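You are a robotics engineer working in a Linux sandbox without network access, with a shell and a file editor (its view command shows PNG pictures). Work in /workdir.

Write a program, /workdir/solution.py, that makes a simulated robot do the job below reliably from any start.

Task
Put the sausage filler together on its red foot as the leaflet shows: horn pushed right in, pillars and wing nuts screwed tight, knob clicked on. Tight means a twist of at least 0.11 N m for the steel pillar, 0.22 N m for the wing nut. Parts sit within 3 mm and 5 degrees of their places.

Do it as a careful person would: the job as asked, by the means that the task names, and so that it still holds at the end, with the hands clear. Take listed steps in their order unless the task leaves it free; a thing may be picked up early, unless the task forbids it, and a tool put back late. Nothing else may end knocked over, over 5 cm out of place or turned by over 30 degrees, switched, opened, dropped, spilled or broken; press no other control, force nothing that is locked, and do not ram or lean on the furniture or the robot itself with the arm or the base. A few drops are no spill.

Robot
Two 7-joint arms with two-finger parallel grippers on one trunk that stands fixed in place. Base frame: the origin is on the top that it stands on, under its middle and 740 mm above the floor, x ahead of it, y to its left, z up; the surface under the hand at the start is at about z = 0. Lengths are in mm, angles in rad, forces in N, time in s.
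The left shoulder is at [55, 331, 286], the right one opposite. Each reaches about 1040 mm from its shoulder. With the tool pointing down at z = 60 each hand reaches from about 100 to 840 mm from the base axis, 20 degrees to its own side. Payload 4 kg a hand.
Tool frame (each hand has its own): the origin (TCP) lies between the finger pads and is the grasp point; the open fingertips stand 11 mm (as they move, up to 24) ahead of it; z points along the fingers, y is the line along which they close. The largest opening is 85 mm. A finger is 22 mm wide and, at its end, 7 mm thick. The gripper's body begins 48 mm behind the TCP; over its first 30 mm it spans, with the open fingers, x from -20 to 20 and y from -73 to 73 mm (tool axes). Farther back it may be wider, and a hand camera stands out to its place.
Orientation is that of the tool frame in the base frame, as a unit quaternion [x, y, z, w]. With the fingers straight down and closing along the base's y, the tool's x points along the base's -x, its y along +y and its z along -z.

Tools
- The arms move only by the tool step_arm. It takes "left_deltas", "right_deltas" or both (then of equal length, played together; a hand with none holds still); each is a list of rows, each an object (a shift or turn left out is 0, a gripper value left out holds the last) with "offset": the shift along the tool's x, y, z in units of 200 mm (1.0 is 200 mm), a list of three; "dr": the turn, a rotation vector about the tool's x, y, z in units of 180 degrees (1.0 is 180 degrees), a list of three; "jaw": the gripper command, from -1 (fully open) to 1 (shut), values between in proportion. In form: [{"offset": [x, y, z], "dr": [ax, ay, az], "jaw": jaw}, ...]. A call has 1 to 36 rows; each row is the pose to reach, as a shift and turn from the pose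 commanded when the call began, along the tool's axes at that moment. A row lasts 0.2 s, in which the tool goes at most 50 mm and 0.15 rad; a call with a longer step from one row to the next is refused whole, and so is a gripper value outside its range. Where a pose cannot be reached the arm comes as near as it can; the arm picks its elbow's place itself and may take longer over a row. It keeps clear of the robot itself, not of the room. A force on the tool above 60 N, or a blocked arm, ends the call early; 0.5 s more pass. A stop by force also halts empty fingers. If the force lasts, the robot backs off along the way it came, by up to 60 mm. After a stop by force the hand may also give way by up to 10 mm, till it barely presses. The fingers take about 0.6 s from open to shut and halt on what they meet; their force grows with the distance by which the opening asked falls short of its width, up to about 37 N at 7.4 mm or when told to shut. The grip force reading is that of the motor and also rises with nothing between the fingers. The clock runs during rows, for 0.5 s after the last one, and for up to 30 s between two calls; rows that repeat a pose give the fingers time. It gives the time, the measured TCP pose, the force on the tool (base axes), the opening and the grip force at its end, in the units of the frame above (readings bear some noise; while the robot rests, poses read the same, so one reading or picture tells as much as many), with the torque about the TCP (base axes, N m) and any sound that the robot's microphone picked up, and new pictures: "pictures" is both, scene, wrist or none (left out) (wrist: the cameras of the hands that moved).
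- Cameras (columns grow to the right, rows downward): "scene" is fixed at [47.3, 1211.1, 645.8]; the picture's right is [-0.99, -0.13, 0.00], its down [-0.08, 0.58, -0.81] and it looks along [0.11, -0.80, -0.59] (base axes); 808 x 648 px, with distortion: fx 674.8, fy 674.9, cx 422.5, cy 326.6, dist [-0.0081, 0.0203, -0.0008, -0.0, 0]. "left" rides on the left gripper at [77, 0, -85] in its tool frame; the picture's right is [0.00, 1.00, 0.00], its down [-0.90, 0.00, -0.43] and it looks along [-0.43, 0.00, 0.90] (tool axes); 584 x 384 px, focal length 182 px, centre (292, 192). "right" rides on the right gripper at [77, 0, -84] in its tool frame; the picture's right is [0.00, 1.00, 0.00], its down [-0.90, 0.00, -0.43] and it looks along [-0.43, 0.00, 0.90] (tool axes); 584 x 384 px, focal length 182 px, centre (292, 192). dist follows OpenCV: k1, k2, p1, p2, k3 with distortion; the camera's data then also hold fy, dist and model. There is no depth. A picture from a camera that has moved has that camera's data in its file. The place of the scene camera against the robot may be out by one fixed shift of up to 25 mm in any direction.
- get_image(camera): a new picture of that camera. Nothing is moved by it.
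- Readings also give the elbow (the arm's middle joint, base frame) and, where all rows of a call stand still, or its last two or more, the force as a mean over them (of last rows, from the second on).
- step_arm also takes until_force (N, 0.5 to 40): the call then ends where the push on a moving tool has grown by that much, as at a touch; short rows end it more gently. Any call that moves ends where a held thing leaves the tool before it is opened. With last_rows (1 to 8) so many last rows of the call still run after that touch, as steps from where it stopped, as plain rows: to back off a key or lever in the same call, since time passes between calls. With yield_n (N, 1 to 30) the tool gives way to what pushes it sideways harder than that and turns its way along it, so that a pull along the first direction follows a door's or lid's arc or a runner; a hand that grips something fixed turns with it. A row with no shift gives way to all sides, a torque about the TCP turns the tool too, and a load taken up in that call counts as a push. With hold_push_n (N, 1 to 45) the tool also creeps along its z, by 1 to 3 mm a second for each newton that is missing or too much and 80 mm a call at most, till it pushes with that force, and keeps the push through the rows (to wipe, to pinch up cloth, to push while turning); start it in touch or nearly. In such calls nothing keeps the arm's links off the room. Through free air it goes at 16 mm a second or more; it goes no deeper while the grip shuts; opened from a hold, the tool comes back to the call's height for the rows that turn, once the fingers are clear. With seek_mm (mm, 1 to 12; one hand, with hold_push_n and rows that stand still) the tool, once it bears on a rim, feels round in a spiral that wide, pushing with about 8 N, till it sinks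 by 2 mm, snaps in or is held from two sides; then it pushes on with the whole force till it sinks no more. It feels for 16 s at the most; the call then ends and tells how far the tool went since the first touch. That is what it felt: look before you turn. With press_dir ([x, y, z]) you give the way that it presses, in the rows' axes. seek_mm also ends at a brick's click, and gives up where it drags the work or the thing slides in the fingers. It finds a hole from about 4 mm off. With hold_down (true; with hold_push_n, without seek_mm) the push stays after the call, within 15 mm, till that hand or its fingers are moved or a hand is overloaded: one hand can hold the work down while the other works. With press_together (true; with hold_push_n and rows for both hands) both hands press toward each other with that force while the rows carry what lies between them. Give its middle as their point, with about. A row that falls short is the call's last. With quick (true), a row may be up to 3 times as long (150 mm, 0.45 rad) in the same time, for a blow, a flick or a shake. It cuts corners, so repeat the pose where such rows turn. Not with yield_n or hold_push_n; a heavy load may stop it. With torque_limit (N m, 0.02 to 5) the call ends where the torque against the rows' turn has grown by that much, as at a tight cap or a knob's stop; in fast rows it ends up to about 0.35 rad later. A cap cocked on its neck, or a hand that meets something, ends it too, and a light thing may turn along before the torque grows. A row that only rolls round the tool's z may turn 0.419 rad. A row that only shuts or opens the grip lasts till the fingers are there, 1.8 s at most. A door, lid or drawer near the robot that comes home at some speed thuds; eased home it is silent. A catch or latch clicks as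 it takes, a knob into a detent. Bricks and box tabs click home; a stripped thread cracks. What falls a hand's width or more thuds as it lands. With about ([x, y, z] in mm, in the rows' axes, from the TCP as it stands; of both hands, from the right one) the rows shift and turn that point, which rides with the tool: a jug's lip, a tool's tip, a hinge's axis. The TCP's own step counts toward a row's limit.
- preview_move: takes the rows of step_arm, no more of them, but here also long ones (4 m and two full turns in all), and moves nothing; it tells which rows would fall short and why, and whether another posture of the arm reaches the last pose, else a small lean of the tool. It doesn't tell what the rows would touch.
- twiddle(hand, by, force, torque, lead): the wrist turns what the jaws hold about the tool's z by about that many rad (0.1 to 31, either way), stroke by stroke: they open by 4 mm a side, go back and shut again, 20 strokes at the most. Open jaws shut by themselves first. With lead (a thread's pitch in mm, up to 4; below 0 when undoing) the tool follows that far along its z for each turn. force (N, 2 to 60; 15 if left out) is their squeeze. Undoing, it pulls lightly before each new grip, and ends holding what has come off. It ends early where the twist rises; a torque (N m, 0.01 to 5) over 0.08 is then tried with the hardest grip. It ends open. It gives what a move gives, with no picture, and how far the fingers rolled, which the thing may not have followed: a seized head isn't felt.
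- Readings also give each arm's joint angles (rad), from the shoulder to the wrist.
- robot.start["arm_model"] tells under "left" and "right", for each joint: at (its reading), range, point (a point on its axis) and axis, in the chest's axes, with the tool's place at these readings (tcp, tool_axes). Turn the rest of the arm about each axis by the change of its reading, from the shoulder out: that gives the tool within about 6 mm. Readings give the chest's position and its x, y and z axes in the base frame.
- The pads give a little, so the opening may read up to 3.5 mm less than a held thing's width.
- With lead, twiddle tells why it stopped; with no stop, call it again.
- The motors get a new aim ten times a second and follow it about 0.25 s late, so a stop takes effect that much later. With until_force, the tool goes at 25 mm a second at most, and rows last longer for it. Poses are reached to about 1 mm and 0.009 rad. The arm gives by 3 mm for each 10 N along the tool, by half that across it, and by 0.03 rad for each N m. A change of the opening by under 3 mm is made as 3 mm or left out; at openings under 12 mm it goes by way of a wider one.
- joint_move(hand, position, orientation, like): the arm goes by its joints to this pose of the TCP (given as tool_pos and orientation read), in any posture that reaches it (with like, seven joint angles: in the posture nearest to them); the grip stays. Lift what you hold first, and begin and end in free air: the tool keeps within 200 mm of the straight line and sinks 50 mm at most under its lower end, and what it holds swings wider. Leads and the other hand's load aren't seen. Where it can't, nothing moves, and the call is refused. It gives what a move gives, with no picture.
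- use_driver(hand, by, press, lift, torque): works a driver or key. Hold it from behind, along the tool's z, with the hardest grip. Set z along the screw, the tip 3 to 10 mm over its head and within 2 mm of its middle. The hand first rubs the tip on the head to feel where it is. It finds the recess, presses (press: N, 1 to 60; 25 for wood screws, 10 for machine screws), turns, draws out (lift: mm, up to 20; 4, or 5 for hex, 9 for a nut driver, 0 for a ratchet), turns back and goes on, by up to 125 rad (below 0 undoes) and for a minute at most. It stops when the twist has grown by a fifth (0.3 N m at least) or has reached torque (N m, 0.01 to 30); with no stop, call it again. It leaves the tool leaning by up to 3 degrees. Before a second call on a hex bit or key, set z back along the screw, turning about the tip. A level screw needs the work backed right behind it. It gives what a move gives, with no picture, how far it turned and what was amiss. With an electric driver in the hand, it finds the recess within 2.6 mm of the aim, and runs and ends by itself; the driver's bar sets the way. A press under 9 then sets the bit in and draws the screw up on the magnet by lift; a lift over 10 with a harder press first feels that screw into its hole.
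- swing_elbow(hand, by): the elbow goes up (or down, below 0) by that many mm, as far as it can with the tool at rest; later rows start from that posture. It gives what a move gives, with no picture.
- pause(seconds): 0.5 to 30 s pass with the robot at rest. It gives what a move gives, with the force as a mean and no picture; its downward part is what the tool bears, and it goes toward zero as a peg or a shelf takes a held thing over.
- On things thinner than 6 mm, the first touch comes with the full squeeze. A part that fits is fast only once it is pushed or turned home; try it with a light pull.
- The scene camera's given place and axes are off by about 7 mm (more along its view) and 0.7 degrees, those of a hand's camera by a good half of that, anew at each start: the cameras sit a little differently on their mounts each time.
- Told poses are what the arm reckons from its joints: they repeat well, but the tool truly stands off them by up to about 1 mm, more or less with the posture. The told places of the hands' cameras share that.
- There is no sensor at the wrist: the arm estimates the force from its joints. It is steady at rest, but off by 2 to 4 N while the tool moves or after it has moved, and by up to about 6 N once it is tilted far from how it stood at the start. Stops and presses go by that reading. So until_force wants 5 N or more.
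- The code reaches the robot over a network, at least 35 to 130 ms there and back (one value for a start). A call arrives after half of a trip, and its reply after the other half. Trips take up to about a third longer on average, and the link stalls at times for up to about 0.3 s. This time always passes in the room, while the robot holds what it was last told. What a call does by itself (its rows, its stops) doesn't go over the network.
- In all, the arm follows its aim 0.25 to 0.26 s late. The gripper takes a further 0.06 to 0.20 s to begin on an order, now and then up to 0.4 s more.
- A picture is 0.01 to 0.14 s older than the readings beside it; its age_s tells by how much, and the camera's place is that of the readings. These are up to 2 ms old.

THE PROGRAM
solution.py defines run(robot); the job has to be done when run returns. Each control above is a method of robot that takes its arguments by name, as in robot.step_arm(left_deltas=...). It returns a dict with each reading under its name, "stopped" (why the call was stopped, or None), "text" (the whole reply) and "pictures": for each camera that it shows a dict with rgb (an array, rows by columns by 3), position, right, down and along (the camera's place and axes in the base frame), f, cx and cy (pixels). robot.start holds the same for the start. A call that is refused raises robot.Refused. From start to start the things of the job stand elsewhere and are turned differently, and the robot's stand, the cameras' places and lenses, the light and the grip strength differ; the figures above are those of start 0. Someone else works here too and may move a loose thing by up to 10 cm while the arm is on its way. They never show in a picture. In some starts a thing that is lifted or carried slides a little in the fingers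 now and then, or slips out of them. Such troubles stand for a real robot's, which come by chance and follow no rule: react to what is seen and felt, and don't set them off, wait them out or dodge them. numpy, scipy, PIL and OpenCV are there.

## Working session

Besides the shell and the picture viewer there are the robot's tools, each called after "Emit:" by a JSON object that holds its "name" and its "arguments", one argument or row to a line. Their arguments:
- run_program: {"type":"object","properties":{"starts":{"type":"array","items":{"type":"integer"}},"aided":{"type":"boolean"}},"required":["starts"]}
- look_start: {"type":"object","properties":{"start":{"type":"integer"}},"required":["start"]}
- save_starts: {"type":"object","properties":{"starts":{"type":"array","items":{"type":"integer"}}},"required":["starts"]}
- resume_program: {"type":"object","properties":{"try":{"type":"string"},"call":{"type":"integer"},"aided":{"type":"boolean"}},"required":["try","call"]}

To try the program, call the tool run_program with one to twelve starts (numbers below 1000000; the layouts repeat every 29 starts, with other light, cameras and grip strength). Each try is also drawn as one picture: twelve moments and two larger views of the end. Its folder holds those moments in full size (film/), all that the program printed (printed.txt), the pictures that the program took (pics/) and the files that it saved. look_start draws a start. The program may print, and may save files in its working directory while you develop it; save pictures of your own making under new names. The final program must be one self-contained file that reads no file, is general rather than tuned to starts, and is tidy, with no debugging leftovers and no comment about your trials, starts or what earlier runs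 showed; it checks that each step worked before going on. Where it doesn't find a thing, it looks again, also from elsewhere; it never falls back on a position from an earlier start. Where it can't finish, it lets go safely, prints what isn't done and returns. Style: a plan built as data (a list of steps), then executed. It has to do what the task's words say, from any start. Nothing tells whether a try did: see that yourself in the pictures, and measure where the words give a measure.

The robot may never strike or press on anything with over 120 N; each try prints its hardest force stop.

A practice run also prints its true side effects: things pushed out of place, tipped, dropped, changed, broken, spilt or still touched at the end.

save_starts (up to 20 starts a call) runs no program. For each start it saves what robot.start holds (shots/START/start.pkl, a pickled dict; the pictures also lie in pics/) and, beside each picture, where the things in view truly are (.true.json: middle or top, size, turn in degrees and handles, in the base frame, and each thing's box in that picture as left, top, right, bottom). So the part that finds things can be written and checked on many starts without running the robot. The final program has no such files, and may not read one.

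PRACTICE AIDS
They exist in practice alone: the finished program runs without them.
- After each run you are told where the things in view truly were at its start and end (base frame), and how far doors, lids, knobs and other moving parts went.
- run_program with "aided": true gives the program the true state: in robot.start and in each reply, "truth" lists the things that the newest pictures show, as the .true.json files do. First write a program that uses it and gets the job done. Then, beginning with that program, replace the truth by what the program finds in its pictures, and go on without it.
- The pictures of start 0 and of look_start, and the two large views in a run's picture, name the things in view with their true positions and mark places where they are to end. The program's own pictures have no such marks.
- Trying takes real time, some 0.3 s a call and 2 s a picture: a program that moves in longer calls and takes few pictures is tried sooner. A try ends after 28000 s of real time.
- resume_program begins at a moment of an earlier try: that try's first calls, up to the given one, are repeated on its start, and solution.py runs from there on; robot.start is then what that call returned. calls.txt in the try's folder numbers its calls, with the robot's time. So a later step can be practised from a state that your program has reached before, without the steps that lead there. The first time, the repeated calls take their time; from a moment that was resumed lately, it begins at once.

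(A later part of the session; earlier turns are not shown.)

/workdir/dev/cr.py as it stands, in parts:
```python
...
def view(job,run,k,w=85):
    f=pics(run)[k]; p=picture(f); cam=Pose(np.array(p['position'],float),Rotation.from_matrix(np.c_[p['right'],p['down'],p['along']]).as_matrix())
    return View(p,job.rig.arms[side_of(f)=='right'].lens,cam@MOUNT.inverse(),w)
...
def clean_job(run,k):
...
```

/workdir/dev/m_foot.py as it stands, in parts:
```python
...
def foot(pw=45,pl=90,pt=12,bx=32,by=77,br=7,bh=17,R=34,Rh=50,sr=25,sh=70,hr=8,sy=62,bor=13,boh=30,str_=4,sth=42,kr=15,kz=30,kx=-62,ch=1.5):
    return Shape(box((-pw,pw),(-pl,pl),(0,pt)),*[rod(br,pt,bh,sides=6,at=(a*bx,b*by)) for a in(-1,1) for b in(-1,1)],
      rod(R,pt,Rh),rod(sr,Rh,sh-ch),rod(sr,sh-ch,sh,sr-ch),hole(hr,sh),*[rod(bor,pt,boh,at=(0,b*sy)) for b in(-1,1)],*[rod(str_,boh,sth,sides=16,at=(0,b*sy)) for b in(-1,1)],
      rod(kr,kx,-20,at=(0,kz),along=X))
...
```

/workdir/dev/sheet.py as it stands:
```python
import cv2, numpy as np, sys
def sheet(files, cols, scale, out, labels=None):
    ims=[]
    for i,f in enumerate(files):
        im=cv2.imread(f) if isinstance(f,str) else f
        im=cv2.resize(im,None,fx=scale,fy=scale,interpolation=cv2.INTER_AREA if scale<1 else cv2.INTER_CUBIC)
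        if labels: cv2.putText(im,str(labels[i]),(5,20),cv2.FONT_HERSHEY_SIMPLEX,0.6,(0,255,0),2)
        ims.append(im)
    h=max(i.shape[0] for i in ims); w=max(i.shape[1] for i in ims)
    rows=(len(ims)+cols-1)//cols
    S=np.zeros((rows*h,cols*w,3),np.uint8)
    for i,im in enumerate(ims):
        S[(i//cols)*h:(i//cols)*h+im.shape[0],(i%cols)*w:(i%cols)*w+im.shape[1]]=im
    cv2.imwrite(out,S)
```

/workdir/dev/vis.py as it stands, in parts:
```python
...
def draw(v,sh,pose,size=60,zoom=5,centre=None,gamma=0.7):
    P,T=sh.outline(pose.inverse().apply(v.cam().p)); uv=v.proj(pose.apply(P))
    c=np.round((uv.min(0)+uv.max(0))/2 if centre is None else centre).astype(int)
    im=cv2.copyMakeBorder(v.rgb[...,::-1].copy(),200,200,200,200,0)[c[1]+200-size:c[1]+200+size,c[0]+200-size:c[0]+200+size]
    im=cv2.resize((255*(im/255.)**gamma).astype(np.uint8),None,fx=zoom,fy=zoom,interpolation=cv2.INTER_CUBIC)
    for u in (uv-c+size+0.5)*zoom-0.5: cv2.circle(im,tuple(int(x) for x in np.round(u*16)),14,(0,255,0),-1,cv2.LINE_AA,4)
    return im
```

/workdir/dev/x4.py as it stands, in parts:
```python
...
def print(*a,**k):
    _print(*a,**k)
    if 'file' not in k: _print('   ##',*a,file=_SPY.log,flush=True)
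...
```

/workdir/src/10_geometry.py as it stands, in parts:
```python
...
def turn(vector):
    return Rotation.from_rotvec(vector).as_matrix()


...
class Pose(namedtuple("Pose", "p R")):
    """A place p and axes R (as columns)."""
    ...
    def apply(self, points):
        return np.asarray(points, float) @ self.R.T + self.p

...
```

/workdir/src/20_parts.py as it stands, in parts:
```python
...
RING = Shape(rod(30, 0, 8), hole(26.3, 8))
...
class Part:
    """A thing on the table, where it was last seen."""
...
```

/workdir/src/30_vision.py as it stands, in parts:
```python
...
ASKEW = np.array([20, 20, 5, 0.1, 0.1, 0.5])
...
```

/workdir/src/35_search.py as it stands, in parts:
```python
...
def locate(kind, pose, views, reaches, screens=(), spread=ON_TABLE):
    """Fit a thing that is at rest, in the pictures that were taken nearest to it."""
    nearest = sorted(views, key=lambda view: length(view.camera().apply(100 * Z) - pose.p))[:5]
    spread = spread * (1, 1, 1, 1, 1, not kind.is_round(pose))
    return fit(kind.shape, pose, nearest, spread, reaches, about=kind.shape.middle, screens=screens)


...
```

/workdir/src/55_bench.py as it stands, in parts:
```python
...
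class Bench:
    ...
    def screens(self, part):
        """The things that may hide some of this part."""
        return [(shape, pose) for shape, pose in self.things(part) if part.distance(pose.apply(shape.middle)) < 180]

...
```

```bash
cd /workdir && cat src/60_moves.py src/90_plan.py src/50_room.py; cat dev/cr.py dev/k7.py dev/go.sh
```

```text
# ------------------------------------------------------------------ choosing moves

STEEPEST = 1.14
CROWDING = {20: 0.0, 12: 0.3, 6: 1.0, 2: 3.0}
EXTRA_MOVE = 4.0
PLAYS = (12, 6)  # how much wider than the part the fingers open

TILTS = np.radians([*range(-180, 180, 15), -115, -22.5, -7.5, 7.5, 22.5, 115])
SHIFTS = np.array([*product(np.arange(-8, 9.0), [0], np.arange(0, -20, -0.25))])

Grip = namedtuple("Grip", "pinch tilt tool opening lever flaw")
Move = namedtuple("Move", "part arm grip start end fits")


def is_feasible(tool):
    return -tool.R[2, 2] > np.cos(STEEPEST) and abs(tool.R[2, 1]) < 0.35


@cache
def grips(kind, play):
    """The tool's poses on such a part, in the part's axes, shifted where the fingers would meet the table."""
    found = []
    for pinch, flip, tilt in product(kind.pinches, (0, PI), TILTS):
        axes, opening = pointing_down(pinch.yaw + flip, tilt), round(pinch.width + play)
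        tool = Pose(pinch.point + (pinch.bite - fingertip(pinch.width)) * axes[:, 2], axes)
        tips = np.outer((-11, 11), X) + fingertip(pinch.width) * Z
        depths = np.minimum(pinch.bite + SHIFTS[:, 2], 11 - np.abs(SHIFTS[:, 0]))
        flaws = np.maximum(min(pinch.bite, 4) - depths, 0) + np.abs(SHIFTS) @ (0.03, 0, 0.01)
        lying = [pose for pose in (kind.resting(rest) @ tool for rest in kind.rests) if is_feasible(pose)]
        clear = [pose.apply(tips)[:, 2].min() + SHIFTS @ pose.R[2] > 1.99 for pose in lying]
        for k in {np.argmin(flaws + 99 * ~(first & second)) for first, second in product(clear, clear)}:
            shifted = tool @ upright(*SHIFTS[k])
            if flaws[k] < 4.5 and not touches_hand(shifted.inverse().apply(kind.shape.points), opening):
                found.append(Grip(pinch, abs(tilt), shifted, opening, kind.shape.middle - pinch.point, flaws[k]))
    return found


@cache
def pokes():
    """Poses of the shut hand, as grips on nothing, with the lowest edge of the fingertips at the origin."""
    found = []
    for yaw, tilt in product(np.radians(range(0, 360, 30)), (0, -0.35, 0.35, -0.7, 0.7)):
        axes = pointing_down(yaw, tilt)
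        tool = Pose(axes @ (11 * np.sign(tilt), 0, -fingertip(0)), axes)
        found.append(Grip(Pinch(0 * Z, 0, 0), abs(tilt), tool, 0, 0 * Z, 0))
    return found


def reach_points(grip):
    """The hand on its way to a grip: still open, and as far down as the closing fingers will come."""
    return hand_points(grip.opening) + (fingertip(grip.pinch.width) - fingertip(grip.opening)) * Z


class Planner:
    """Weighs arms and grips for taking a part to its seat, if need be by way of a free spot."""

    def __init__(self, bench, arms, assembly):
        self.bench, self.arms, self.assembly = bench, arms, assembly
        self.setbacks, self.play = Counter(), PLAYS[0]

    def effort(self, arm, grip, pose, room, step=None):
        """What it costs to have the hand on the part at this pose, which is on the table or at a step's seat."""
        tool, threaded = pose @ grip.tool, step and step.threaded
        if not is_feasible(tool) or step and grip.tilt > grip.pinch.lean:
            return np.inf
        slack = arm.slack(tool, bool(threaded))
        if slack < 0:
            return np.inf
        points = tool.apply(reach_points(grip))
        if step:
            out = self.bench.foot.pose.R @ step.out
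            slack = min(slack, arm.slack(tool.moved(step.entry * out)))
            points = np.vstack([points + step.drop * out, points + step.entry * out])
        if slack < 0 or points[:, 2].min() < 1:
            return np.inf
        crowding = next((cost for margin, cost in CROWDING.items() if room.overlap(points, margin) < 0), np.inf)
        unbalanced = length((pose.R @ grip.lever)[:2]) / 40
        leaning = (12 if step else 4) * np.arccos(min(-tool.R[2, 2], 1)) ** 2 + 5 * abs(tool.R[2, 1])
        return crowding + unbalanced + leaning + grip.flaw / 2 + 6 * max(0, 0.25 - slack)

    def options(self, kind, poses, room, step=None):
        """For each arm and grip, the least effort over the poses, and which pose has it."""
        efforts = np.array([[self.effort(arm, grip, pose, room, step) for pose in poses]
                            for arm, grip in product(self.arms, grips(kind, self.play))])
        return efforts.min(1), [poses[k] for k in efforts.argmin(1)]

    def set_downs(self, part, rests):
        """Poses on free spots, out of the way of the filler to come."""
        room = self.bench.room(extra=self.assembly + self.bench.posts)
        for lying in [part.kind.resting(rest) for rest in rests if not rest.floor]:
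            yaws = np.radians(range(0, 360 // len(part.kind.alike(lying)), 30))
            yield from self.bench.free_spots(room, part.kind.shape, [upright(0, 0, 0, yaw) @ lying for yaw in yaws])

    def spot_for(self, arm, cargo):
        """Where to put down a part that is in the fingers."""
        part, kind, grip = cargo.part, cargo.part.kind, cargo.grip._replace(tool=cargo.held.inverse())
        room = self.bench.room(part, extra=self.bench.posts)
        poses = [pose for spot in self.set_downs(part, kind.rests) for pose in kind.alike(spot)]
        efforts = [self.effort(arm, grip, pose, room) + length(pose.p - arm.pose.p) / 200 - 3 * pose.R[2, 2]
                   for pose in poses]
        if min(efforts, default=np.inf) == np.inf:
            poses = kind.alike(part.pose)
            efforts = [self.effort(arm, grip, pose, room) for pose in poses]
        if min(efforts) == np.inf:
            raise Trouble(f"there is no room to put the {kind.name} down")
        return poses[np.argmin(efforts)]

    def detour(self, part, spot, shunned):
        """What counts against a spot: a long way round, and being near points where the hand will need room."""
        nearness = sum(max(0, 170 - length((spot.p - point)[:2])) for point in shunned)
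        return (part.distance(spot.p) + self.bench.foot.distance(spot.p)) / 500 + nearness / 40

    def first_move(self, part, step, ignored=(), shunned=()):
        """The effort and the first move of the best way to the step's seat, or without a step to a free spot."""
        kind, room = part.kind, self.bench.room(part, *ignored, extra=self.bench.posts)
        choices = list(product(self.arms, grips(kind, self.play)))
        taking, starts = self.options(kind, kind.alike(part.pose), room)
        taking = taking + [self.setbacks[part, arm] + self.setbacks[part, arm, id(grip)] for arm, grip in choices]
        if step:
            seats = spun(self.bench.foot.pose @ step.seat, step.ways or kind.symmetry)
            last, ends = self.options(kind, seats, room, step)
            entering = self.bench.foot.pose @ step.seat.moved(step.entry * step.out)
            if room.overlap(entering.apply(kind.shape.points), 4) > -2:
                last = last + np.inf
        else:
            last, ends = np.array([0 if grip.tilt == 0 <= grip.pinch.lean else np.inf for _, grip in choices]), None
        stops = [(last, ends, 0.0)] if step else []
        if not step or (taking + last).min() > EXTRA_MOVE:
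            rests = kind.rests[:1] if part.pose.R[2, 2] > 0.8 else kind.rests
            spots = [self.options(kind, kind.alike(pose), room) for pose in self.set_downs(part, rests)]
            onward = [EXTRA_MOVE + (efforts + last).min() for efforts, _ in spots]
            for (efforts, poses), direct in zip(spots, onward):
                relayed = [EXTRA_MOVE + (efforts + other).min() + rest for (other, _), rest in zip(spots, onward)]
                stops.append((efforts + self.detour(part, poses[0], shunned), poses, min(direct, *relayed)))
        ways = [((taking + efforts).min() + rest, (taking + efforts).argmin(), poses) for efforts, poses, rest in stops]
        effort, k, poses = min(ways, key=lambda way: way[0], default=(np.inf, 0, starts))
        return effort, Move(part, *choices[k], starts[k], poses[k], poses is ends)

    def clearing_move(self, part, step):
        """The effort and the move that take the nearest loose part that is in this one's way to a free spot."""
        ends = [part.middle] + ([self.bench.foot.pose.apply(step.seat.p + step.entry * step.out)] if step else [])
        near = sorted(self.bench.loose(part), key=lambda other: min(map(other.distance, ends)))[:6]
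        for count, other in enumerate(near, 1):
            if self.first_move(part, step, near[:count])[0] < np.inf:
                return self.first_move(other, None, shunned=ends)
        return np.inf, None

    def dragging_move(self, part, _):
        """The effort and the move that pull a low part with the fingertips to where there is room to grip it.

        One that lies on its side is pulled along its axis: a round one then doesn't roll, and a flat one tips back.
        """
        kind, room = part.kind, self.bench.room(part, extra=self.bench.posts)
        body, own = part.pose.apply(kind.shape.points), Room().with_things([part.thing])
        places = part.pose.apply([pinch.point for pinch in kind.pinches])
        tops = [upright(*place[:2], own.heights[Room.cells(place)]) for place in places]
        starts = [(arm, poke, top, self.effort(arm, poke, top, room) + self.setbacks[part, arm, id(poke)])
                  for arm, poke, top in product(self.arms, pokes(), tops) if 0 < top.p[2] < 65]
        starts, ways = sorted(starts, key=lambda start: start[-1])[:20], []
        for pull in ring_of(50, 12) + ring_of(100, 12):
            taking = self.options(kind, kind.alike(part.pose.moved(pull)), room)[0].min()
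            snags = sum(room.overlap(body + share * pull, 0) > 0 for share in np.linspace(0.2, 1, 9))
            crosswise = (not part.pose.stands) * length(np.cross(pull, part.pose.R[:, 2]))
            for arm, poke, top, effort in starts:
                effort += max(self.effort(arm, poke, top.moved(share * pull), room) for share in (0.5, 1))
                ways.append((effort + min(taking, 15) + 2 * snags + crosswise / 15 + length(pull) / 50,
                             Move(part, arm, poke, top, top.moved(pull), False)))
        return min(ways, key=lambda way: way[0], default=(np.inf, None))

    def unblocked_move(self, parts, step):
        """The best first move of one of these parts, or else one that clears its way or drags it clear."""
        means = [*product(PLAYS, (self.first_move, self.clearing_move)), (PLAYS[0], self.dragging_move)]
        for self.play, choose in means:
            effort, move = min((choose(part, step) for part in parts), key=lambda way: way[0])
            if effort < np.inf:
                return move
        for part in parts:
            self.bench.give_up(part)
        raise Trouble(f"there is no room to move the {parts[0].kind.name}")

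    def next_move(self, step):
        """What to move next for this step; parts that it would shut in are shifted first."""
        candidates = [part for part in self.bench.loose() if part.kind.name == step.kind]
        seated = (candidates[0].kind.shape, self.bench.foot.pose @ step.seat)
        before = self.bench.room(*self.bench.loose(), extra=self.bench.posts)
        after = before.with_things([seated])
        for part in self.bench.loose(*candidates[:len(candidates) == 1]):
            if part.distance(seated[1].p) < 200:
                poses = part.kind.alike(part.pose)
                now, later = [self.options(part.kind, poses, room)[0].min() for room in (before, after)]
                covered = Room().with_things([seated]).overlap(part.pose.apply(part.kind.shape.points), 6) > 0
                if covered or later > now + 2:
                    return self.unblocked_move([part], None)
        return self.unblocked_move(candidates, step)
# ------------------------------------------------------------------ the plan

Step = namedtuple("Step", [
    "kind", "seat",  # the kind of part, and its seat on the foot
    "entry",  # how far out it is lined up
    "proud",  # how far out it may stop when it has gone in
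    "secure",  # what makes it fast
    "threaded",
    "ways",  # in how many positions round its axis it may go on, if not in all that look alike
    "drop",  # how far out the hand has to let go
    "force",  # the push that feels it in
    "snug",  # from how far out it may need a firmer push
    "shown",  # how well its outline must show there, so as not to take the bare seat's for it
    "out"], defaults=[None, False, 0, 0, 6, 0, FAIRLY_SEEN, Z])

PLAN = [
    Step("horn", upright(-89, 0, 21.5), 34, 3, force=8, out=-X),
    Step("pillar", upright(0, -STUD_SPAN, BOSS_TOP), 15, 6, Job.tighten_pillar, threaded=True, ways=ROUND),
    Step("pillar", upright(0, STUD_SPAN, BOSS_TOP), 15, 6, Job.tighten_pillar, threaded=True, ways=ROUND),
    Step("ring", upright(0, 0, SHOULDER, PI / 4), 27, 19.5, Job.press_ring, ways=4, drop=17, shown=0.5),
    Step("barrel", upright(0, 0, 63), 20, 8.5, force=9),
    Step("piston", upright(0, 0, SPIGOT_TOP), 86, 15),
    Step("crossbar", upright(0, 0, 154, PI / 2), 60, 12),
    Step("nut", upright(0, -STUD_SPAN, 168), 14, 12, Job.tighten_nut, threaded=True, ways=ROUND),
    Step("nut", upright(0, STUD_SPAN, 168), 14, 12, Job.tighten_nut, threaded=True, ways=ROUND),
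    Step("buffer", upright(0, 0, 168), 46, 10, snug=32),
    Step("knob", upright(0, 0, 193), 21, 9, Job.press_knob),
]


def run(robot):
    job, left = Job(robot, PLAN), list(PLAN)
    try:
        job.get_bearings()
        while left:
            job.do(left[0])
            print(f"{left.pop(0).kind}: done")
    except Trouble as trouble:
        print(f"Stopped, as {trouble}. Not done: {', '.join(step.kind for step in left)}.")
    job.withdraw()
    for doubt in job.doubts:
        print(f"Perhaps not done: {doubt}.")
# ------------------------------------------------------------------ the room

CELL = 2.0
MAP_CORNER, MAP_SIZE = np.array([-300.0, -1300.0]), (650, 1300)
BARE = -100.0


class Room:
    """How high things stand over the table, cell by cell."""

    def __init__(self, heights=None):
        self.heights = heights = np.full(MAP_SIZE, BARE, np.float32) if heights is None else heights
        self.grown = cache(lambda margin: grow(heights, margin / CELL))

    @staticmethod
    def cells(points):
        return tuple(np.clip(((points[..., :2] - MAP_CORNER) / CELL + 0.5).astype(int), 0, np.subtract(MAP_SIZE, 1)).T)

    def with_points(self, clouds):
        """With those points that stand clearly above the table and that another cloud bears out."""
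        clouds, heights = [cloud[cloud[:, 2] > 14] for cloud in clouds], self.heights.copy()
        everything = KDTree(np.vstack(clouds))
        for cloud in clouds:
            near_all, near_own = [tree.query_ball_point(cloud, 8, return_length=True)
                                  for tree in (everything, KDTree(cloud))]
            sure = cloud[(near_all >= 8) & (near_all - near_own >= 3)]
            np.maximum.at(heights, self.cells(sure), sure[:, 2])
        return Room(grow(heights, 1))

    def with_things(self, things):
        pieces = [pose.apply(solid.corners) for shape, pose in things for solid in shape.solids]
        layer = Room().heights
        for corners in sorted(pieces, key=lambda corners: corners[:, 2].max()):
            paint(layer, (corners[:, 1::-1] - MAP_CORNER[::-1]) / CELL, corners[:, 2].max())
        return Room(np.maximum(self.heights, layer))

    def without(self, things, margin):
        """Without what was seen of these things."""
        theirs = Room().with_things(things).grown(margin)
        return Room(np.where(self.heights < theirs + 40, np.float32(BARE), self.heights))

    def overlap(self, points, margin):
        """How far the points would have to rise to pass over all that stands within the margin."""
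        return (self.grown(margin)[self.cells(points)] - points[:, 2]).max()
"""Job state from a clean run's pictures: clean_job(run); as a script: cr.py RUN:START writes dev/clean/RUN_startN"""
from lib import *
import time
MOUNT=Pose(np.array([76.9,0,-84.5]),turn(np.array([-349.1,-349.1,1542.7])/1000))
class _R:
    Refused=KeyError
def pics(run):
    F=[f for f in glob.glob(run_dir(run)+'/pics/*_[lr]*.png')]; k=lambda f:int(os.path.basename(f).split('_')[0])
    return {k(f):f for f in sorted(F,key=k) if k(f)}
def picture(f):
    p=json.load(open(f[:-3]+'json')); p['rgb']=cv2.imread(f)[...,::-1].copy(); return p
def side_of(f): return 'right' if 'right' in os.path.basename(f) else 'left'
def view(job,run,k,w=85):
    f=pics(run)[k]; p=picture(f); cam=Pose(np.array(p['position'],float),Rotation.from_matrix(np.c_[p['right'],p['down'],p['along']]).as_matrix())
    return View(p,job.rig.arms[side_of(f)=='right'].lens,cam@MOUNT.inverse(),w)
def out_dir(run): return '/workdir/dev/clean/'+os.path.basename(run_dir(run))
def new_job():
    r=_R(); r.start=pickle.load(open('/workdir/runs/066_start144/start.pkl','rb')); return Job(r,PLAN)
def make(run,arm_y=None):
    job=new_job(); P=list(pics(run)); queue=list(P)
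    job.park=lambda:None
    job.sweep=lambda arm,shift:[view(job,run,queue.pop(0)) for _ in range(16)]
    job.circle=lambda arm,point:[view(job,run,queue.pop(0)) for _ in range(4)]
    job.get_bearings(); b=job.bench; d=out_dir(run); os.makedirs(d,exist_ok=True)
    for i,k in enumerate(P[:32]): f=pics(run)[k]; pickle.dump({'pictures':{side_of(f):picture(f)}},open(f'{d}/r{i:04d}.pkl','wb'))
    pickle.dump(job.rig.readings,open(d+'/start.pkl','wb'))
    for k in range(12):
        st=dict(parts=[(p.pose and tuple(p.pose),p.lost,p.fitted) for p in b.parts],others=b.others.heights.astype(np.float16),first=[(p.kind.name,tuple(p.pose)) for p in b.first_places],area=b.kit_area.points,
            lens=[(a.lens.error,[(tuple(t),tuple(c)) for t,c in a.lens.sightings[-4:]]) for a in job.rig.arms],feet={a.side:tuple(p) for a,p in job.feet.items()},arm='left')
        pickle.dump(st,open(f'{d}/state{k}.pkl','wb'))
        if k<11: p=b.parts[2+k]; p.pose,p.fitted=b.foot.pose@PLAN[k].seat,True
def clean_job(run,k):
    d=out_dir(run); job=new_job(); b=job.bench; st=pickle.load(open(f'{d}/state{k}.pkl','rb'))
    for p,(pose,p.lost,p.fitted) in zip(b.parts,st['parts']): p.pose=pose and Pose(*pose)
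    b.others=Room(st['others'].astype(np.float32)); b.kit_area=Delaunay(st['area'])
    for a,(e,s) in zip(job.rig.arms,st['lens']):
        a.lens.error=e
        if a.side in st['feet']: job.feet[a]=Pose(*st['feet'][a.side])
    b.first_places=[Part(KINDS[n],Pose(*p)) for n,p in st['first']]
    b.survey=[view(job,run,k) for k in list(pics(run))[:32]]
    job.planner=Planner(b,list(job.feet),[(KINDS[s.kind].shape,b.foot.pose@s.seat.moved(j*s.entry*s.out)) for s in PLAN for j in (0,1)])
    return job
if __name__=='__main__':
    for run in sys.argv[1:]: t=time.time(); make(run); j=clean_job(run,0); print(run,[(p.kind.name,p.middle.round()) for p in j.bench.known()],time.time()-t)
from lib import *
import rv,time,re
from st import job_at
def setup(run,k):
    job=job_at(run,k); b=job.bench; d0=run_dir(run)
    st=pickle.load(open(f'{d0}/state{k}.pkl','rb')); b.first_places=[Part(KINDS[n],Pose(*p)) for n,p in st['first']]
    src=re.search(r"RESUME=\('([^']+)'",open(d0+'/solution.py').read()); d0=src.group(1) if src else d0
    r0=os.path.basename(d0).replace('_start',':')
    try: b.survey=[rv.view_at(r0,int(os.path.basename(f)[1:5]))[0] for f in sorted(glob.glob(d0+'/r0*.pkl'))[:32]]
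    except Exception as e: print('no survey',e)
    return job
def case(run,k,ims,kind,move=True):
    job=setup(run,k); b=job.bench
    V=[rv.view_at(run,j) for j in ims]; views=[v for v,_ in V]; point=np.mean([v.tool.p for v in views],0)
    if not b.survey: b.survey=views; b.first_places=[]; 
    part=[p for p in b.loose() if p.kind.name==kind][-1]; part.lost=True; part.pose=None
    job.arm=next(iter(job.feet)); job.circle=lambda a,p:views
    if b.survey is views:
        ex=b.examine; b.examine=lambda s,v,st,l:(b.first_places.append(Part(s.part.kind,s.part.pose)),ex(s,v,st,l))[1]
    t=time.time(); job.look_round(point,None)
    T=[(t['centre'],t['tilt']) for t in V[0][1] if rv.NAME.get(t['name'])==kind]
    print(run,ims[0],'LOST' if part.lost else (part.middle.round(),np.degrees(np.arccos(np.clip(part.pose.R[2,2],-1,1))).round()),T,round(time.time()-t),flush=True)
    if move and not part.lost:
        for _ in range(4):
            m=job.planner.unblocked_move([part],PLAN[k]); print('   ',m.arm.side,m.grip.opening,np.degrees(m.grip.tilt).round(),m.start.p.round(),m.end.p.round(),np.degrees(np.arccos(np.clip(m.end.R[2,2],-1,1))).round(),m.fits,flush=True)
            m.part.pose=m.end if m.grip.opening else m.part.pose.moved(m.end.p-m.start.p)
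            if m.fits: break
if 0:
    case('074:321',10,(802,804,806,808),'knob')
    case('063:106',7,(431,433,435,437),'nut')
    case('063:106',7,(455,457,459,461),'nut',0)
if 0:
    for j in (258,413,435,462,483): case('074:321',8,(j,j+2,j+4,j+6),'nut',j in(258,413))
def ims(run,j): return [int(l.split()[0]) for l in open(run_dir(run)+'/spy.txt') if ' get_image ' in l and int(l.split()[0])>=j][:4]
if sys.argv[1]=='0':
    case('074:321',3,ims('074:321',11),'ring',0)
    case('074:321',3,ims('074:321',53),'ring',0)
    case('067:150',9,ims('067:150',1139),'buffer',0)
else:
    case('061:97',3,ims('061:97',240),'ring',0)
    case('049:70',3,ims('049:70',455),'ring',0)
    case('046:61',1,ims('046:61',164),'pillar',0)
    case('049:66',6,ims('049:66',915),'crossbar',0)
#!/bin/bash
# [DROPS=0,1] go.sh            -> harness build; go.sh RUN STEP -> resume build, prints the call number
cd /workdir
echo "DROPS=[$DROPS]; DROP_U=${U:-None}; UPTO=${UPTO:-None}; MAXC=${MAXC:-0}" > dev/out/resume.py
if [ -n "$1" ]; then d=$(ls -d /workdir/runs/${1/:/_start}*); echo "RESUME=('$d',$2)" >> dev/out/resume.py; basename $d; grep "STEP $2 " $d/spy.txt; fi
python3 dev/build.py dev/spy.py dev/x4.py dev/out/resume.py dev/x5.py
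```

```bash
cd /workdir && cat dev/x4.py dev/spy.py dev/build.py dev/sub.py; cat src/40_arm.py
```

```text
NAME={'red foot':'foot','pillar block':'block','white filling horn':'horn','steel pillar':'pillar','orange seal ring':'ring','steel barrel':'barrel','white piston':'piston','red crossbar':'crossbar','wing nut':'nut','rubber buffer':'buffer','wooden push knob':'knob'}
def note(*a): print('   #',*a,file=_SPY.log,flush=True)
def vs_truth(name,pose):
    sh=KINDS[name].shape; m=pose.apply(sh.middle)
    T=[t for t in _SPY.truth or [] if NAME.get(t['name'])==name]
    if not T: return 'no truth'
    t=min(T,key=lambda t:length(m-t['centre']))
    return f"err {m-t['centre']} yaw {np.degrees(pose.yaw):.1f}/{t['yaw']} tilt {np.degrees(np.arccos(min(1,pose.R[2,2]))):.1f}/{t.get('tilt')} z0 {t.get('foot_top_z')}"
_fit=fit; _quiet=[0]
def fit(shape,pose,views,*a,**k):
    f=_fit(shape,pose,views,*a,**k)
    if not _quiet[0]:
        name=[n for n,kd in KINDS.items() if kd.shape is shape][0]
        note('fit',name,f'n={len(views)} sup={f.support:.2f} moved',f.pose.apply(shape.middle)-pose.apply(shape.middle),vs_truth(name,f.pose))
    return f
def _wrap(cls,name,before=None,after=None):
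    g=getattr(cls,name)
    def h(self,*a,**k):
        note('>',name,before(self,*a,**k) if before else '')
        r=g(self,*a,**k)
        if after: note('<',name,after(self,r,*a))
        return r
    setattr(cls,name,h)
_ex=Bench.examine; _S=[]
def _e(self,sg,*a):
    r=_ex(self,sg,*a); _S.append((r.part.kind.name,round(float(r.rating),2),round(float(sg.rating),2),*r.part.middle.round().astype(int).tolist())); return r
Bench.examine=_e
_search=Bench.search
_seek=Bench.seek_on_seat
def _sk(self,part,poses,views,*a):
    _quiet[0]=1; _seek(self,part,poses,views,*a); _quiet[0]=0
    note('seek_on_seat',part.kind.name,'LOST' if part.lost else (part.middle.round(),round(support(part.kind.shape,part.pose,views,self.screens(part)),2),vs_truth(part.kind.name,part.pose)))
Bench.seek_on_seat=_sk
def _s(self,ov,parts,*a,**k):
    lost=[p for p in parts if p.lost]; _quiet[0]=1; _search(self,ov,parts,*a,**k); _quiet[0]=0
    for n in {s[0] for s in _S}: note('sightings',n,sorted([s[1:] for s in _S if s[0]==n])[::-1][:4])
    _S.clear()
    for p in lost: note('search',p.kind.name,'LOST' if p.lost else (p.middle.round(),vs_truth(p.kind.name,p.pose)))
Bench.search=_s
_conf=Bench.confirm
def _c(self,part,views,*a):
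    before=part.middle; _quiet[0]=1; s=_conf(self,part,views,*a); _quiet[0]=0
    note('confirm',part.kind.name,f'n={len(views)}',f'LOST {s:.2f}' if part.lost else f'sup={s:.2f} moved {part.middle-before}',vs_truth(part.kind.name,part.pose))
    return s
Bench.confirm=_c
_wrap(Hands,'take',lambda s,m:f'{m.part.kind.name} {m.arm.side} tilt {np.degrees(m.grip.tilt):.0f} fits {m.fits} {m.start.p}->{m.end.p}')
for _n in ('carry_over','set_down','let_go','circle','see_cargo'): _wrap(Hands,_n)
for _n in ('insert','recover','look_round','shows_in_place'): _wrap(Job,_n)
_wrap(Job,'catch_thread',after=lambda s,r:r)
_feel=Arm.feel
def _f(self,goal,force,pace=2.0):
    r=_feel(self,goal,force,pace); c=_JOB.cargo
    note('feel',r,'short',self.pose.p-goal.p,(self.pose@c.held).p if c else ''); return r
Arm.feel=_f
_init=Job.__init__
def _i(self,*a):
    global _JOB
    _JOB=self; _init(self,*a)
Job.__init__=_i
def _state():
    b=_JOB.bench
    return dict(parts=[(p.pose and tuple(p.pose),p.lost,p.fitted) for p in b.parts],others=b.others.heights,first=[(p.kind.name,tuple(p.pose)) for p in b.first_places],area=b.kit_area.points,
        lens=[(a.lens.error,[(tuple(t),tuple(c)) for t,c in a.lens.sightings]) for a in _JOB.rig.arms],feet={a.side:tuple(p) for a,p in _JOB.feet.items()},arm=_JOB.arm.side)
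_do=Job.do; _k=[0]
def _d(self,step):
    k=[i for i,s in enumerate(PLAN) if s is step][0]
    st=_state(); st['others']=st['others'].astype(np.float16); _pk.dump(st,open(f'state{k}.pkl','wb')); note('=========== STEP',k,step.kind,'at spy call',_SPY.n)
    _do(self,step)
Job.do=_d
_print=print
def print(*a,**k):
    _print(*a,**k)
    if 'file' not in k: _print('   ##',*a,file=_SPY.log,flush=True)
_run=run
def _survey_files(d):
    import glob; return sorted(glob.glob(d+'/r0*.pkl'))[:32]
def run(robot):
    global _SPY
    _SPY=Spy(robot)
    if RESUME:
        d,k=RESUME; st=_pk.load(open(f'{d}/state{k}.pkl','rb')) if isinstance(d,str) else d
        _SPY.start.setdefault('arm_model',_pk.load(open(f'{d}/start.pkl','rb'))['arm_model'])
        def gb(job):
            b=job.bench
            for p,(pose,p.lost,p.fitted) in zip(b.parts,st['parts']): p.pose=pose and Pose(*pose)
            b.others=Room(st['others'].astype(np.float32)); b.kit_area=Delaunay(st['area'])
            for a,(e,s) in zip(job.rig.arms,st['lens']):
                a.lens.error=e
                for t,c in s: a.lens.note(Pose(*t),Pose(*c))
                if a.side in st['feet']: job.feet[a]=Pose(*st['feet'][a.side])
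                if a.side==st['arm']: job.arm=a
            b.first_places=[Part(KINDS[n],Pose(*p)) for n,p in st['first']]
            for f in _survey_files(d):
                side,pic=list(_pk.load(open(f,'rb'))['pictures'].items())[0]; ln=job.rig.arms[side=='right'].lens
                cam=Pose(np.array(pic['position'],float),Rotation.from_matrix(np.c_[pic['right'],pic['down'],pic['along']]).as_matrix())
                b.survey.append(View(pic,ln,cam.moved(-ln.offset)@ln.mount.inverse(),85))
            job.planner=Planner(b,list(job.feet),[(KINDS[s.kind].shape,b.foot.pose@s.seat.moved(j*s.entry*s.out)) for s in PLAN for j in (0,1)])
            do=job.do; job.do=lambda step: None if [i for i,s in enumerate(PLAN) if s is step][0]<k else do(step)
        Job.get_bearings=gb
    _run(_SPY)
RESUME=None


# ---- dev only ----
import pickle as _pk, time as _tm
class Spy:
    def __init__(s,robot):
        s._r=robot; s.start=robot.start; s.Refused=robot.Refused; s.n=0; s.truth=robot.start.get('truth'); s.log=open('spy.txt','w'); s.t0=_tm.time()
        _pk.dump(robot.start,open('start.pkl','wb'))
    def __getattr__(s,name):
        f=getattr(s._r,name)
        def g(**kw):
            s.n+=1
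            try: r=f(**kw)
            except s.Refused as e:
                print(s.n,name,'REFUSED',e,{k:np.round(v,2).tolist() for k,v in kw.items() if k in ('position','like')},file=s.log,flush=True); raise
            if r.get('truth'): s.truth=r['truth']
            h=kw.get('hand') or kw.get('camera') or ('left' if 'left_deltas' in kw else 'right')
            std=('t:','left_','right_','chest','truth')
            extra=' | '.join(l for l in r['text'].split('\n') if not l.startswith(std) and 'joints allow' not in l)
            opts={k:(len(v) if k.endswith('deltas') else v) for k,v in kw.items()}
            rd=' '.join(f"{k}={r.get(h+'_'+kk)}" for k,kk in (('p','tool_pos'),('F','ft_force'),('T','wrist_torque'),('w','width'),('g','gripper_force'))) if h+'_tool_pos' in r else ''
            q=r.get(h+'_joint angles')
            print(s.n,r.get('t'),name,opts,rd,'q='+','.join(f'{x:.2f}' for x in q) if q else '',extra,file=s.log,flush=True)
            if r.get('pictures'): _pk.dump(r,open(f'r{s.n:04d}.pkl','wb'))
            return r
        return g
def say(*a):
    print(*a); print('   #',*a,file=_SPY.log,flush=True)
np.set_printoptions(precision=2,suppress=True,linewidth=200)
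import sys,glob
# build.py [extra files...]  -> solution.py ; without extras: the clean program
parts=[open(f).read().strip('\n') for f in sorted(glob.glob('/workdir/src/*.py'))]
txt='\n\n\n'.join(parts)+'\n'
for f in sys.argv[1:]: txt+=open(f).read()
open('/workdir/solution.py','w').write(txt)
compile(txt,'solution.py','exec')
def sub(f,a,b,n=1):
    f='/workdir/'+(f if '.' in f else f'src/{f}.py'); s=open(f).read(); assert a in s,(f,a); open(f,'w').write(s.replace(a,b) if n==0 else s.replace(a,b,n))
# ------------------------------------------------------------------ the arms

ROW_SHIFT, ROW_TURN, ROWS_PER_CALL = 45.0, 0.135, 36
LONGEST_LEG = 1.2
WIDEST = 85.0
UPPER_ARM, FOREARM, WRIST_BEHIND = 421.0, 314.5, 310.0
JOINTS_LOW = np.array([-2.2, -2.0, -1, 0.3, -2.5, 0.2, -2.9])
JOINTS_HIGH = np.array([1.55, 2.0, 1, 2.46, 2.5, 1.97, 2.9])
HALF_TURN = np.array([-0.55, 0, 0, 0, 0, 0, 2.8])  # how the left arm's joints share a clockwise half turn of the tool
HIGH, OPEN_TABLE = 320.0, 230.0


class Trouble(Exception):
    """A move or a check that did not work out."""


class Hindrance(Trouble):
    """A move that the arm would not or could not make."""


class Obstacle(Trouble):
    """A touch on a way that should have been free."""


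def line(start, end, shift=ROW_SHIFT, angle=ROW_TURN, about=(0, 0, 0)):
    """Poses along the straight way from start to end."""
    change = np.r_[end.apply(about) - start.apply(about), turn_of(end.R @ start.R.T)]
    count = int(1 + max(length(change[:3]) / shift, length(change[3:]) / angle))
    return [start.nudged(change * (k + 1) / count, np.asarray(about, float)) for k in range(count)]


class Rig:
    """The robot with its newest readings."""

    def __init__(self, robot):
        self.robot, self.readings, self.snaps = robot, robot.start, 0
        self.arms = [Arm(self, side) for side in ("left", "right")]

    def call(self, control, **arguments):
        try:
            reply = getattr(self.robot, control)(**arguments)
        except self.robot.Refused as refusal:
            raise Hindrance(f"{control} was refused: {refusal}") from refusal
        if "left_tool_pos" in reply:
            self.readings = reply
        self.snaps += "snap" in reply["text"].partition("heard:")[2]
        if "left the tool" in reply["text"]:
            raise Trouble("the part slipped out of the fingers")
        return reply


class Arm:
    """One arm with its hand and camera."""

    def __init__(self, rig, side):
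        self.rig, self.side, self.lens = rig, side, Lens()
        self.shoulder = np.r_[rig.readings["arm_model"][side]["point"][0][:2], 0] + rig.readings["chest position"]
        self.outward = np.sign(self.shoulder[1])

    def reading(self, name):
        return np.array(self.rig.readings[f"{self.side}_{name}"], float)

    @property
    def pose(self):
        return Pose(self.reading("tool_pos"), Rotation.from_quat(self.reading("orientation")).as_matrix())

    @property
    def opening(self):
        return float(self.reading("width"))

    @property
    def sag(self):
        """Height to spare for the dip that the tool makes while the elbow comes back on top."""
        return 30 * abs(self.reading("joint angles")[2])

    def joints(self, pose):
        """The joint angles at this pose with the elbow on top; the right arm's mirror the left arm's."""
        wrist = pose.p - WRIST_BEHIND * pose.R[:, 2] - self.shoulder
        elbow = np.arccos(np.clip((wrist @ wrist - UPPER_ARM ** 2 - FOREARM ** 2) / (2 * UPPER_ARM * FOREARM), -1, 1))
        lean = np.arctan2(length(wrist[:2]), wrist[2]) - bearing(UPPER_ARM * X + FOREARM * heading(elbow))
        rest = (turn(bearing(wrist) * Z) @ turn((lean + elbow) * Y)).T @ pose.R
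        left = [-bearing(wrist), lean, 0, elbow, bearing(rest[:, 2]), np.arccos(min(rest[2, 2], 1)), -bearing(rest[2])]
        return left * self.outward ** np.arange(1, 8)

    def pose_at(self, joints):
        """The tool's pose at these joint angles, with the elbow on top."""
        swing, lean, _, elbow, twist, bend, roll = joints * self.outward ** np.arange(1, 8)
        upper, lower = [turn(-swing * Z) @ turn(angle * Y) for angle in (lean, lean + elbow)]
        R = lower @ turn(twist * Z) @ turn(bend * Y) @ turn((roll + PI) * Z)
        return Pose(self.shoulder + (UPPER_ARM * upper + FOREARM * lower + WRIST_BEHIND * R)[:, 2], R)

    def way(self, start, end, count=30):
        """The poses through which the tool passes when the joints go evenly from start to end."""
        first, last = self.joints(start), self.joints(end)
        first[6] = self.reading("joint angles")[6]
        return [self.pose_at(joints) for joints in np.linspace(first, last, count)]

    def slack(self, pose, screwing=False):
        """How far the joints stay from their limits between this pose and high above it."""
        joints = [self.joints(pose), self.joints(pose.at_height(HIGH))]
        joints.append(joints[0] + screwing * self.outward * HALF_TURN)
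        return min((joints - JOINTS_LOW).min(), (JOINTS_HIGH - joints).min())

    def perch(self, point, roll=0.0):
        """A high and easy pose from which the hand looks down on the point."""
        way = np.maximum(point, (OPEN_TABLE, -np.inf, 0)) - self.shoulder
        azimuth = self.outward * np.clip(self.outward * bearing(way), -1.1, 1.4)
        place = self.shoulder + np.clip(length(way[:2]), 270, 570) * heading(azimuth)
        return Pose(place, pointing_down(azimuth + PI + roll)).at_height(HIGH)

    def rows(self, poses, opening=None):
        jaw = {} if opening is None else {"jaw": float(np.clip(1 - 2 * opening / WIDEST, -1, 1))}
        steps = [self.pose.inverse() @ pose for pose in poses]
        return {f"{self.side}_deltas": [
            {"offset": (step.p / 200).tolist(), "dr": (turn_of(step.R) / PI).tolist(), **jaw} for step in steps]}

    def play(self, poses, opening=None, **options):
        """Follow the poses; tells whether something ended the move early."""
        for first in range(0, len(poses), ROWS_PER_CALL):
            some = poses[first:first + ROWS_PER_CALL]
            reply = self.rig.call("step_arm", **self.rows(some, opening), **options)
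            if reply["stopped"]:
                return True
            if "out of reach" in reply["text"] and length(self.pose.p - some[-1].p) > 6:
                raise Hindrance(f"the {self.side} arm does not reach {some[-1].p.round()}")
        return False

    def move(self, goal, opening=None):
        """Go straight to the goal; a hand that starts under load needs a second go."""
        for _ in range(2):
            if self.play(line(self.pose, goal), opening):
                break
            if length(self.pose.p - goal.p) < 6:
                return
        raise Trouble(f"the {self.side} hand was held up at {self.pose.p.round()}")

    def follow(self, stops):
        """Go straight from each of these poses to the next."""
        legs = [(start, end) for start, end in pairwise([self.pose, *stops]) if not np.allclose(start.p, end.p)]
        if self.play([row for start, end in legs for row in line(start, end, 35)]):
            raise Trouble(f"the {self.side} hand was held up at {self.pose.p.round()}")

    def rise(self, height):
        """Go straight up, and on by the joints if the posture that the arm has come into does not allow that."""
        goal = self.pose.at_height(height)
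        try:
            self.move(goal)
        except Hindrance:
            self.swing(goal)

    def feel(self, goal, force, pace=2.0):
        """Go slowly towards the goal, and tell whether a touch came first."""
        return self.play(line(self.pose, goal, pace), until_force=force)

    def swing(self, goal):
        """Go by the joints, which also brings the elbow back on top; in legs that stay near a straight line."""
        legs = 1 + int(abs(self.joints(goal)[0] - self.joints(self.pose)[0]) / LONGEST_LEG)
        for pose in self.way(self.pose, goal, legs + 1)[1:]:
            try:
                stopped = self.rig.call("joint_move", hand=self.side, like=self.joints(pose).tolist(),
                                        position=pose.p.tolist(),
                                        orientation=Rotation.from_matrix(pose.R).as_quat().tolist())["stopped"]
            except Hindrance:
                stopped = self.follow(self.way(self.pose, pose)[1:])
            if stopped or length(self.pose.p - pose.p) > 15:
                raise Trouble(f"the {self.side} arm was held up at {self.pose.p.round()}")

    def spin(self, angle, **options):
        """Roll the tool, anticlockwise from above."""
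        count = int(1 + abs(angle) / ROW_TURN)
        return self.play([self.pose @ upright(0, 0, 0, -angle * (k + 1) / count) for k in range(count)], **options)

    def grip(self, opening):
        self.play([self.pose], opening)

    def look(self):
        picture = self.rig.call("get_image", camera=self.side)["pictures"][self.side]
        return View(picture, self.lens, self.pose, self.opening)
```

```bash
cd /workdir && time python3 dev/cr.py 077:345; cat dev/lr.py; cat dev/lib.py | head -40
```

```text
077:345 [('foot', array([303., 170.,  37.])), ('block', array([316., 330.,  13.])), ('horn', array([202., 417.,  13.])), ('pillar', array([287., 335.,  88.])), ('pillar', array([346., 326.,  88.])), ('ring', array([169., -97.,   4.])), ('barrel', array([325., -55.,  45.])), ('piston', array([100., 229.,  66.])), ('crossbar', array([169.,  99.,   7.])), ('nut', array([230., 481.,  10.])), ('nut', array([330., 470.,  10.])), ('buffer', array([417., 263.,   7.])), ('knob', array([405.,  36.,  16.]))] 38.11850643157959
"""replay all look_rounds of harness runs with the step's part lost; lr.py half near|far [run prefix]"""
from lib import *
import re,time,rv
from st import job_at
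half,near=int(sys.argv[1]),sys.argv[2]=='near'; pre=sys.argv[3:] or ['04[4-9]','05','06']
cases=[]
for d in sorted(sum((glob.glob(f'/workdir/runs/{p}*') for p in pre),[])):
    if not os.path.exists(d+'/spy.txt'): continue
    L=open(d+'/spy.txt').read().split('\n'); k=None; seen=set()
    for i,l in enumerate(L):
        m=re.search(r'STEP (\d+)',l)
        if m: k=int(m.group(1))
        if '> look_round' in l and k is not None:
            ims=[int(x.split()[0]) for x in L[i:i+22] if ' get_image ' in x][:4]
            if len(ims)==4: cases.append((os.path.basename(d).replace('_start',':'),k,ims))
last={}
for n,(run,k,ims) in enumerate(cases):
    if sum(map(ord,run))%2!=half: continue
    try: job=job_at(run,k); V=[rv.view_at(run,j) for j in ims]
    except Exception as e: continue
    b=job.bench; views=[v for v,_ in V]; T={(t['name'],tuple(np.round(t['centre'],-1))):t for _,tt in V for t in tt or []}.values()
    point=np.mean([v.tool.p for v in views],0); step=PLAN[k]
    if (b.foot.distance(point)<130)!=near: continue
    st=pickle.load(open(f'{run_dir(run)}/state{k}.pkl','rb'))
    if 'first' not in st: continue
    b.first_places=[Part(KINDS[n],Pose(*p)) for n,p in st['first']]
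    d0=run_dir(run)
    src=re.search(r"RESUME=\('([^']+)'",open(d0+'/solution.py').read()); d0=src.group(1) if src else d0
    r0=os.path.basename(d0).replace('_start',':')
    try: b.survey=[rv.view_at(r0,int(os.path.basename(f)[1:5]))[0] for f in sorted(glob.glob(d0+'/r0*.pkl'))[:32]]
    except Exception: continue
    ts=[t for t in T if rv.NAME.get(t['name'])==step.kind]
    ts=[t for t in ts if not any(p.fitted and p.kind.name==step.kind and p.distance(np.array(t['centre']))<5 for p in b.parts)]
    for p in b.loose():
        mine=[t for t in T if rv.NAME.get(t['name'])==p.kind.name]
        if mine and min(length(p.middle-t['centre']) for t in mine)>8 and p.kind.name!=step.kind: p.lost=True; p.pose=None
    own=[p for p in b.loose() if p.kind.name==step.kind]
    if not own or not ts: continue
    part=max(own,key=lambda p:min(length(p.middle-t['centre']) for t in ts))
    tr=max(ts,key=lambda t:min(length(p.middle-t['centre']) for p in own))
    if length(part.middle-tr['centre'])<5: continue
    key=(run,k); c=np.array(tr['centre'])
    if key in last and length(last[key]-c)<3: continue
    last[key]=c
    part.lost=True; part.pose=None
    job.arm=next((a for a in job.feet),None)
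    job.circle=lambda arm,pt:views
    if os.environ.get('K') and step.kind not in os.environ['K']: continue
    t=time.time(); job.look_round(point,step)
    print(run,k,step.kind,ims[0],'truth',c,tr.get('tilt'),'rel',(c-b.foot.pose.p).round(),'d',round(length((c-point)[:2])),'->','LOST' if part.lost else (round(float(length(part.middle-c)),1),round(float(np.degrees(np.arccos(np.clip(part.pose.R[2,2],-1,1)))))),round(time.time()-t),'s',flush=True)
import sys,os,glob,pickle,json
exec(''.join(open(f).read()+'\n' for f in sorted(glob.glob('/workdir/src/*.py'))))
from sheet import sheet
np.set_printoptions(precision=2,suppress=True,linewidth=200)
def draw(v,sh,pose,size=60,zoom=5,centre=None,gamma=0.7,screens=(),extra=()):
    uv=v.outline(sh,pose,screens)[1]
    c=np.round(((uv.min(0)+uv.max(0))/2 if len(uv) else v.project(pose.p)) if centre is None else centre).astype(int); c=np.clip(c,0,[584,384])
    im=cv2.copyMakeBorder(np.clip(v.image[...,::-1],0,255).astype(np.uint8),300,300,300,300,0)[c[1]+300-size:c[1]+300+size,c[0]+300-size:c[0]+300+size]
    im=cv2.resize((255*(im/255.)**gamma).astype(np.uint8),None,fx=zoom,fy=zoom,interpolation=cv2.INTER_CUBIC)
    for pts,col in [(uv,(0,255,0))]+[(v.outline(s,p)[1],(255,0,255)) for s,p in extra]:
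        for u in (pts-c+size+0.5)*zoom-0.5: cv2.circle(im,tuple(int(x) for x in np.round(u*16)),12,col,-1,cv2.LINE_AA,4)
    return im
def run_dir(a):
    n,_,s=str(a).partition(':'); return glob.glob(f'/workdir/runs/{int(n):03d}_start{s or chr(42)}')[0]
def reply(n,k): return pickle.load(open(f'{run_dir(n)}/r{k:04d}.pkl','rb'))
def crop(n,k,box=(192,100,392,280),zoom=3,gamma=0.7):
    p=list(reply(n,k)['pictures'].values())[0]; im=p['rgb'][box[1]:box[3],box[0]:box[2],::-1]
    im=cv2.resize((255*(im/255.)**gamma).astype(np.uint8),None,fx=zoom,fy=zoom,interpolation=cv2.INTER_CUBIC)
    cv2.putText(im,str(k),(5,20),0,0.6,(0,255,0),2); return im
real	0m38.624s
user	0m43.674s
sys	0m2.212s
```

```bash
cd /workdir && cat > dev/k8.py <<'E'
from cr import *
run='077:345'; job=clean_job(run,3); b=job.bench
views=[view(job,run,k) for k in (301,304,306,308)]
part=b.parts[5]; part.lost=True
best=[]
for yaw in np.radians(range(0,360,30)):
  for tilt in (1.0,1.3,1.57):
    R=turn(yaw*Z)@turn(tilt*Y); pose=Pose(np.array([330,145,50.])-R@RING.middle,R)
    f=locate(part.kind,pose,views,(6,4,3,2,1.5),b.screens(Part(part.kind,pose)),ASKEW)
    best.append((f.support,f.pose))
best.sort(key=lambda x:-x[0])
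for s,p in best[:5]: print(round(s,2),p.apply(RING.middle),p.R[:,2],np.degrees(np.arccos(p.R[2,2])),p.apply(RING.corners)[:,2].min(),p.apply(RING.corners)[:,2].max())
p=best[0][1]; pickle.dump(tuple(p),open('/workdir/dev/out/edge345.pkl','wb'))
cv2.imwrite('/workdir/dev/out/a.png',np.hstack([draw(v,RING,p,45,5,screens=b.screens(Part(part.kind,p))) for v in views]))
print(b.foot.pose)
E
cd dev && python3 k8.py; grep -n "look_round" /workdir/runs/051_start102/spy.txt | head -3; grep -n "ring" /workdir/runs/051_start102/spy.txt | head -20 | cut -c1-220
```

```text
0.57 [330.06 146.22  49.84] [ 0.62 -0.77  0.17] 80.38937143481087 19.595122182443554 80.08838116800317
0.56 [330.2  145.85  49.78] [ 0.62 -0.76  0.18] 79.58794222025573 19.562522650191433 79.99557289659413
0.45 [329.18 148.98  47.43] [ 0.58 -0.81  0.06] 86.62883034204211 17.248903788174353 77.61493086068889
0.37 [329.38 147.14  50.83] [-0.54  0.82  0.18] 79.80398373471208 20.600429466451203 81.05491191270002
0.34 [328.21 147.29  50.91] [ 0.46 -0.8   0.39] 67.16559546618126 21.705572153423276 80.10751291255285
Pose(p=array([311.24, 170.37,   0.  ]), R=array([[ 1.,  0.,  0.],
       [-0.,  1.,  0.],
       [ 0.,  0.,  1.]]))
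393:   # > look_round 
413:   # > look_round 
573:   # > look_round 
103:   # sightings ring [(0.31, 0.42, 176, -432, 4), (0.05, 0.22, 413, -415, 4), (0.03, 0.22, -22, 99, 4), (0.03, 0.21, 443, -1, 4)]
111:   # search ring (array([ 176., -432.,    4.]), 'err [-0.66 -0.32  0.  ] yaw -0.0/-103.0 tilt 0.0/0 z0 [0.0, 8.0]')
320:   # =========== STEP 3 ring at spy call 205
321:   # > take ring left tilt 30 fits False [ 176.34 -432.32    0.  ]->[200.  -30.1   0. ]
328:   # confirm ring n=1 sup=0.81 moved [-0.22 -0.38  0.  ] err [-0.88 -0.7   0.  ] yaw -105.0/-103.0 tilt 0.0/0 z0 [0.0, 8.0]
335:   # confirm ring n=1 sup=0.77 moved [0.39 0.61 0.  ] err [-0.48 -0.09  0.  ] yaw -105.0/-103.0 tilt 0.0/0 z0 [0.0, 8.0]
348:   # fit ring n=1 sup=0.58 moved [-0.42 -0.15  0.3 ] err [ 0.09  0.81 -0.98] yaw -134.9/-131.0 tilt 0.5/1 z0 [16.0, 25.0]
349:   # fit ring n=1 sup=0.56 moved [-0.35 -0.17  0.64] err [ 0.16  0.78 -0.65] yaw -135.0/-131.0 tilt 0.9/1 z0 [16.0, 25.0]
350:   # fit ring n=1 sup=0.57 moved [-0.39 -0.19  5.47] err [ 0.12  0.76 -0.81] yaw -134.9/-131.0 tilt 1.4/1 z0 [16.0, 25.0]
351:   # fit ring n=1 sup=0.48 moved [-0.54 -0.42  4.04] err [-0.03  0.53 -7.25] yaw -135.0/-131.0 tilt 1.1/1 z0 [16.0, 25.0]
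356:   # > take ring left tilt 0 fits True [200.  -30.1   0. ]->[ 309.55 -180.1    55.  ]
361:   # confirm ring n=1 sup=0.82 moved [-0.68 -1.96  0.  ] err [-0.68 -0.06  0.  ] yaw -120.0/-131.0 tilt 0.0/0 z0 [0.0, 8.0]
368:   # confirm ring n=1 sup=0.73 moved [0.11 0.29 0.  ] err [-0.57  0.23  0.  ] yaw -120.0/-131.0 tilt 0.0/0 z0 [0.0, 8.0]
407:   # sightings ring [(-0.0, 0.18, 451, -6, 4), (-0.0, 0.18, 131, -382, 4), (-0.0, 0.16, 462, -180, 4), (-0.0, 0.16, 459, -34, 4)]
408:   # search ring LOST
409:   # truth {'name': 'orange seal ring', 'centre': [285.0, -133.0, 41.0], 'size': [60.0, 60.0, 8.0], 'yaw': 150.0, 'tilt': 111, 'foot_top_z': [1.0, 82.0]}
410:   ## ring: the ring is not to be felt on the spigot
425:   # sightings ring [(-0.0, 0.18, 451, -5, 4), (-0.0, 0.18, 131, -381, 4), (-0.0, 0.17, 459, -94, 4), (-0.0, 0.16, 463, -276, 4)]
426:   # search ring LOST
427:   # truth {'name': 'orange seal ring', 'centre': [285.0, -133.0, 41.0], 'size': [60.0, 60.0, 8.0], 'yaw': 150.0, 'tilt': 111, 'foot_top_z': [1.0, 82.0]}
```

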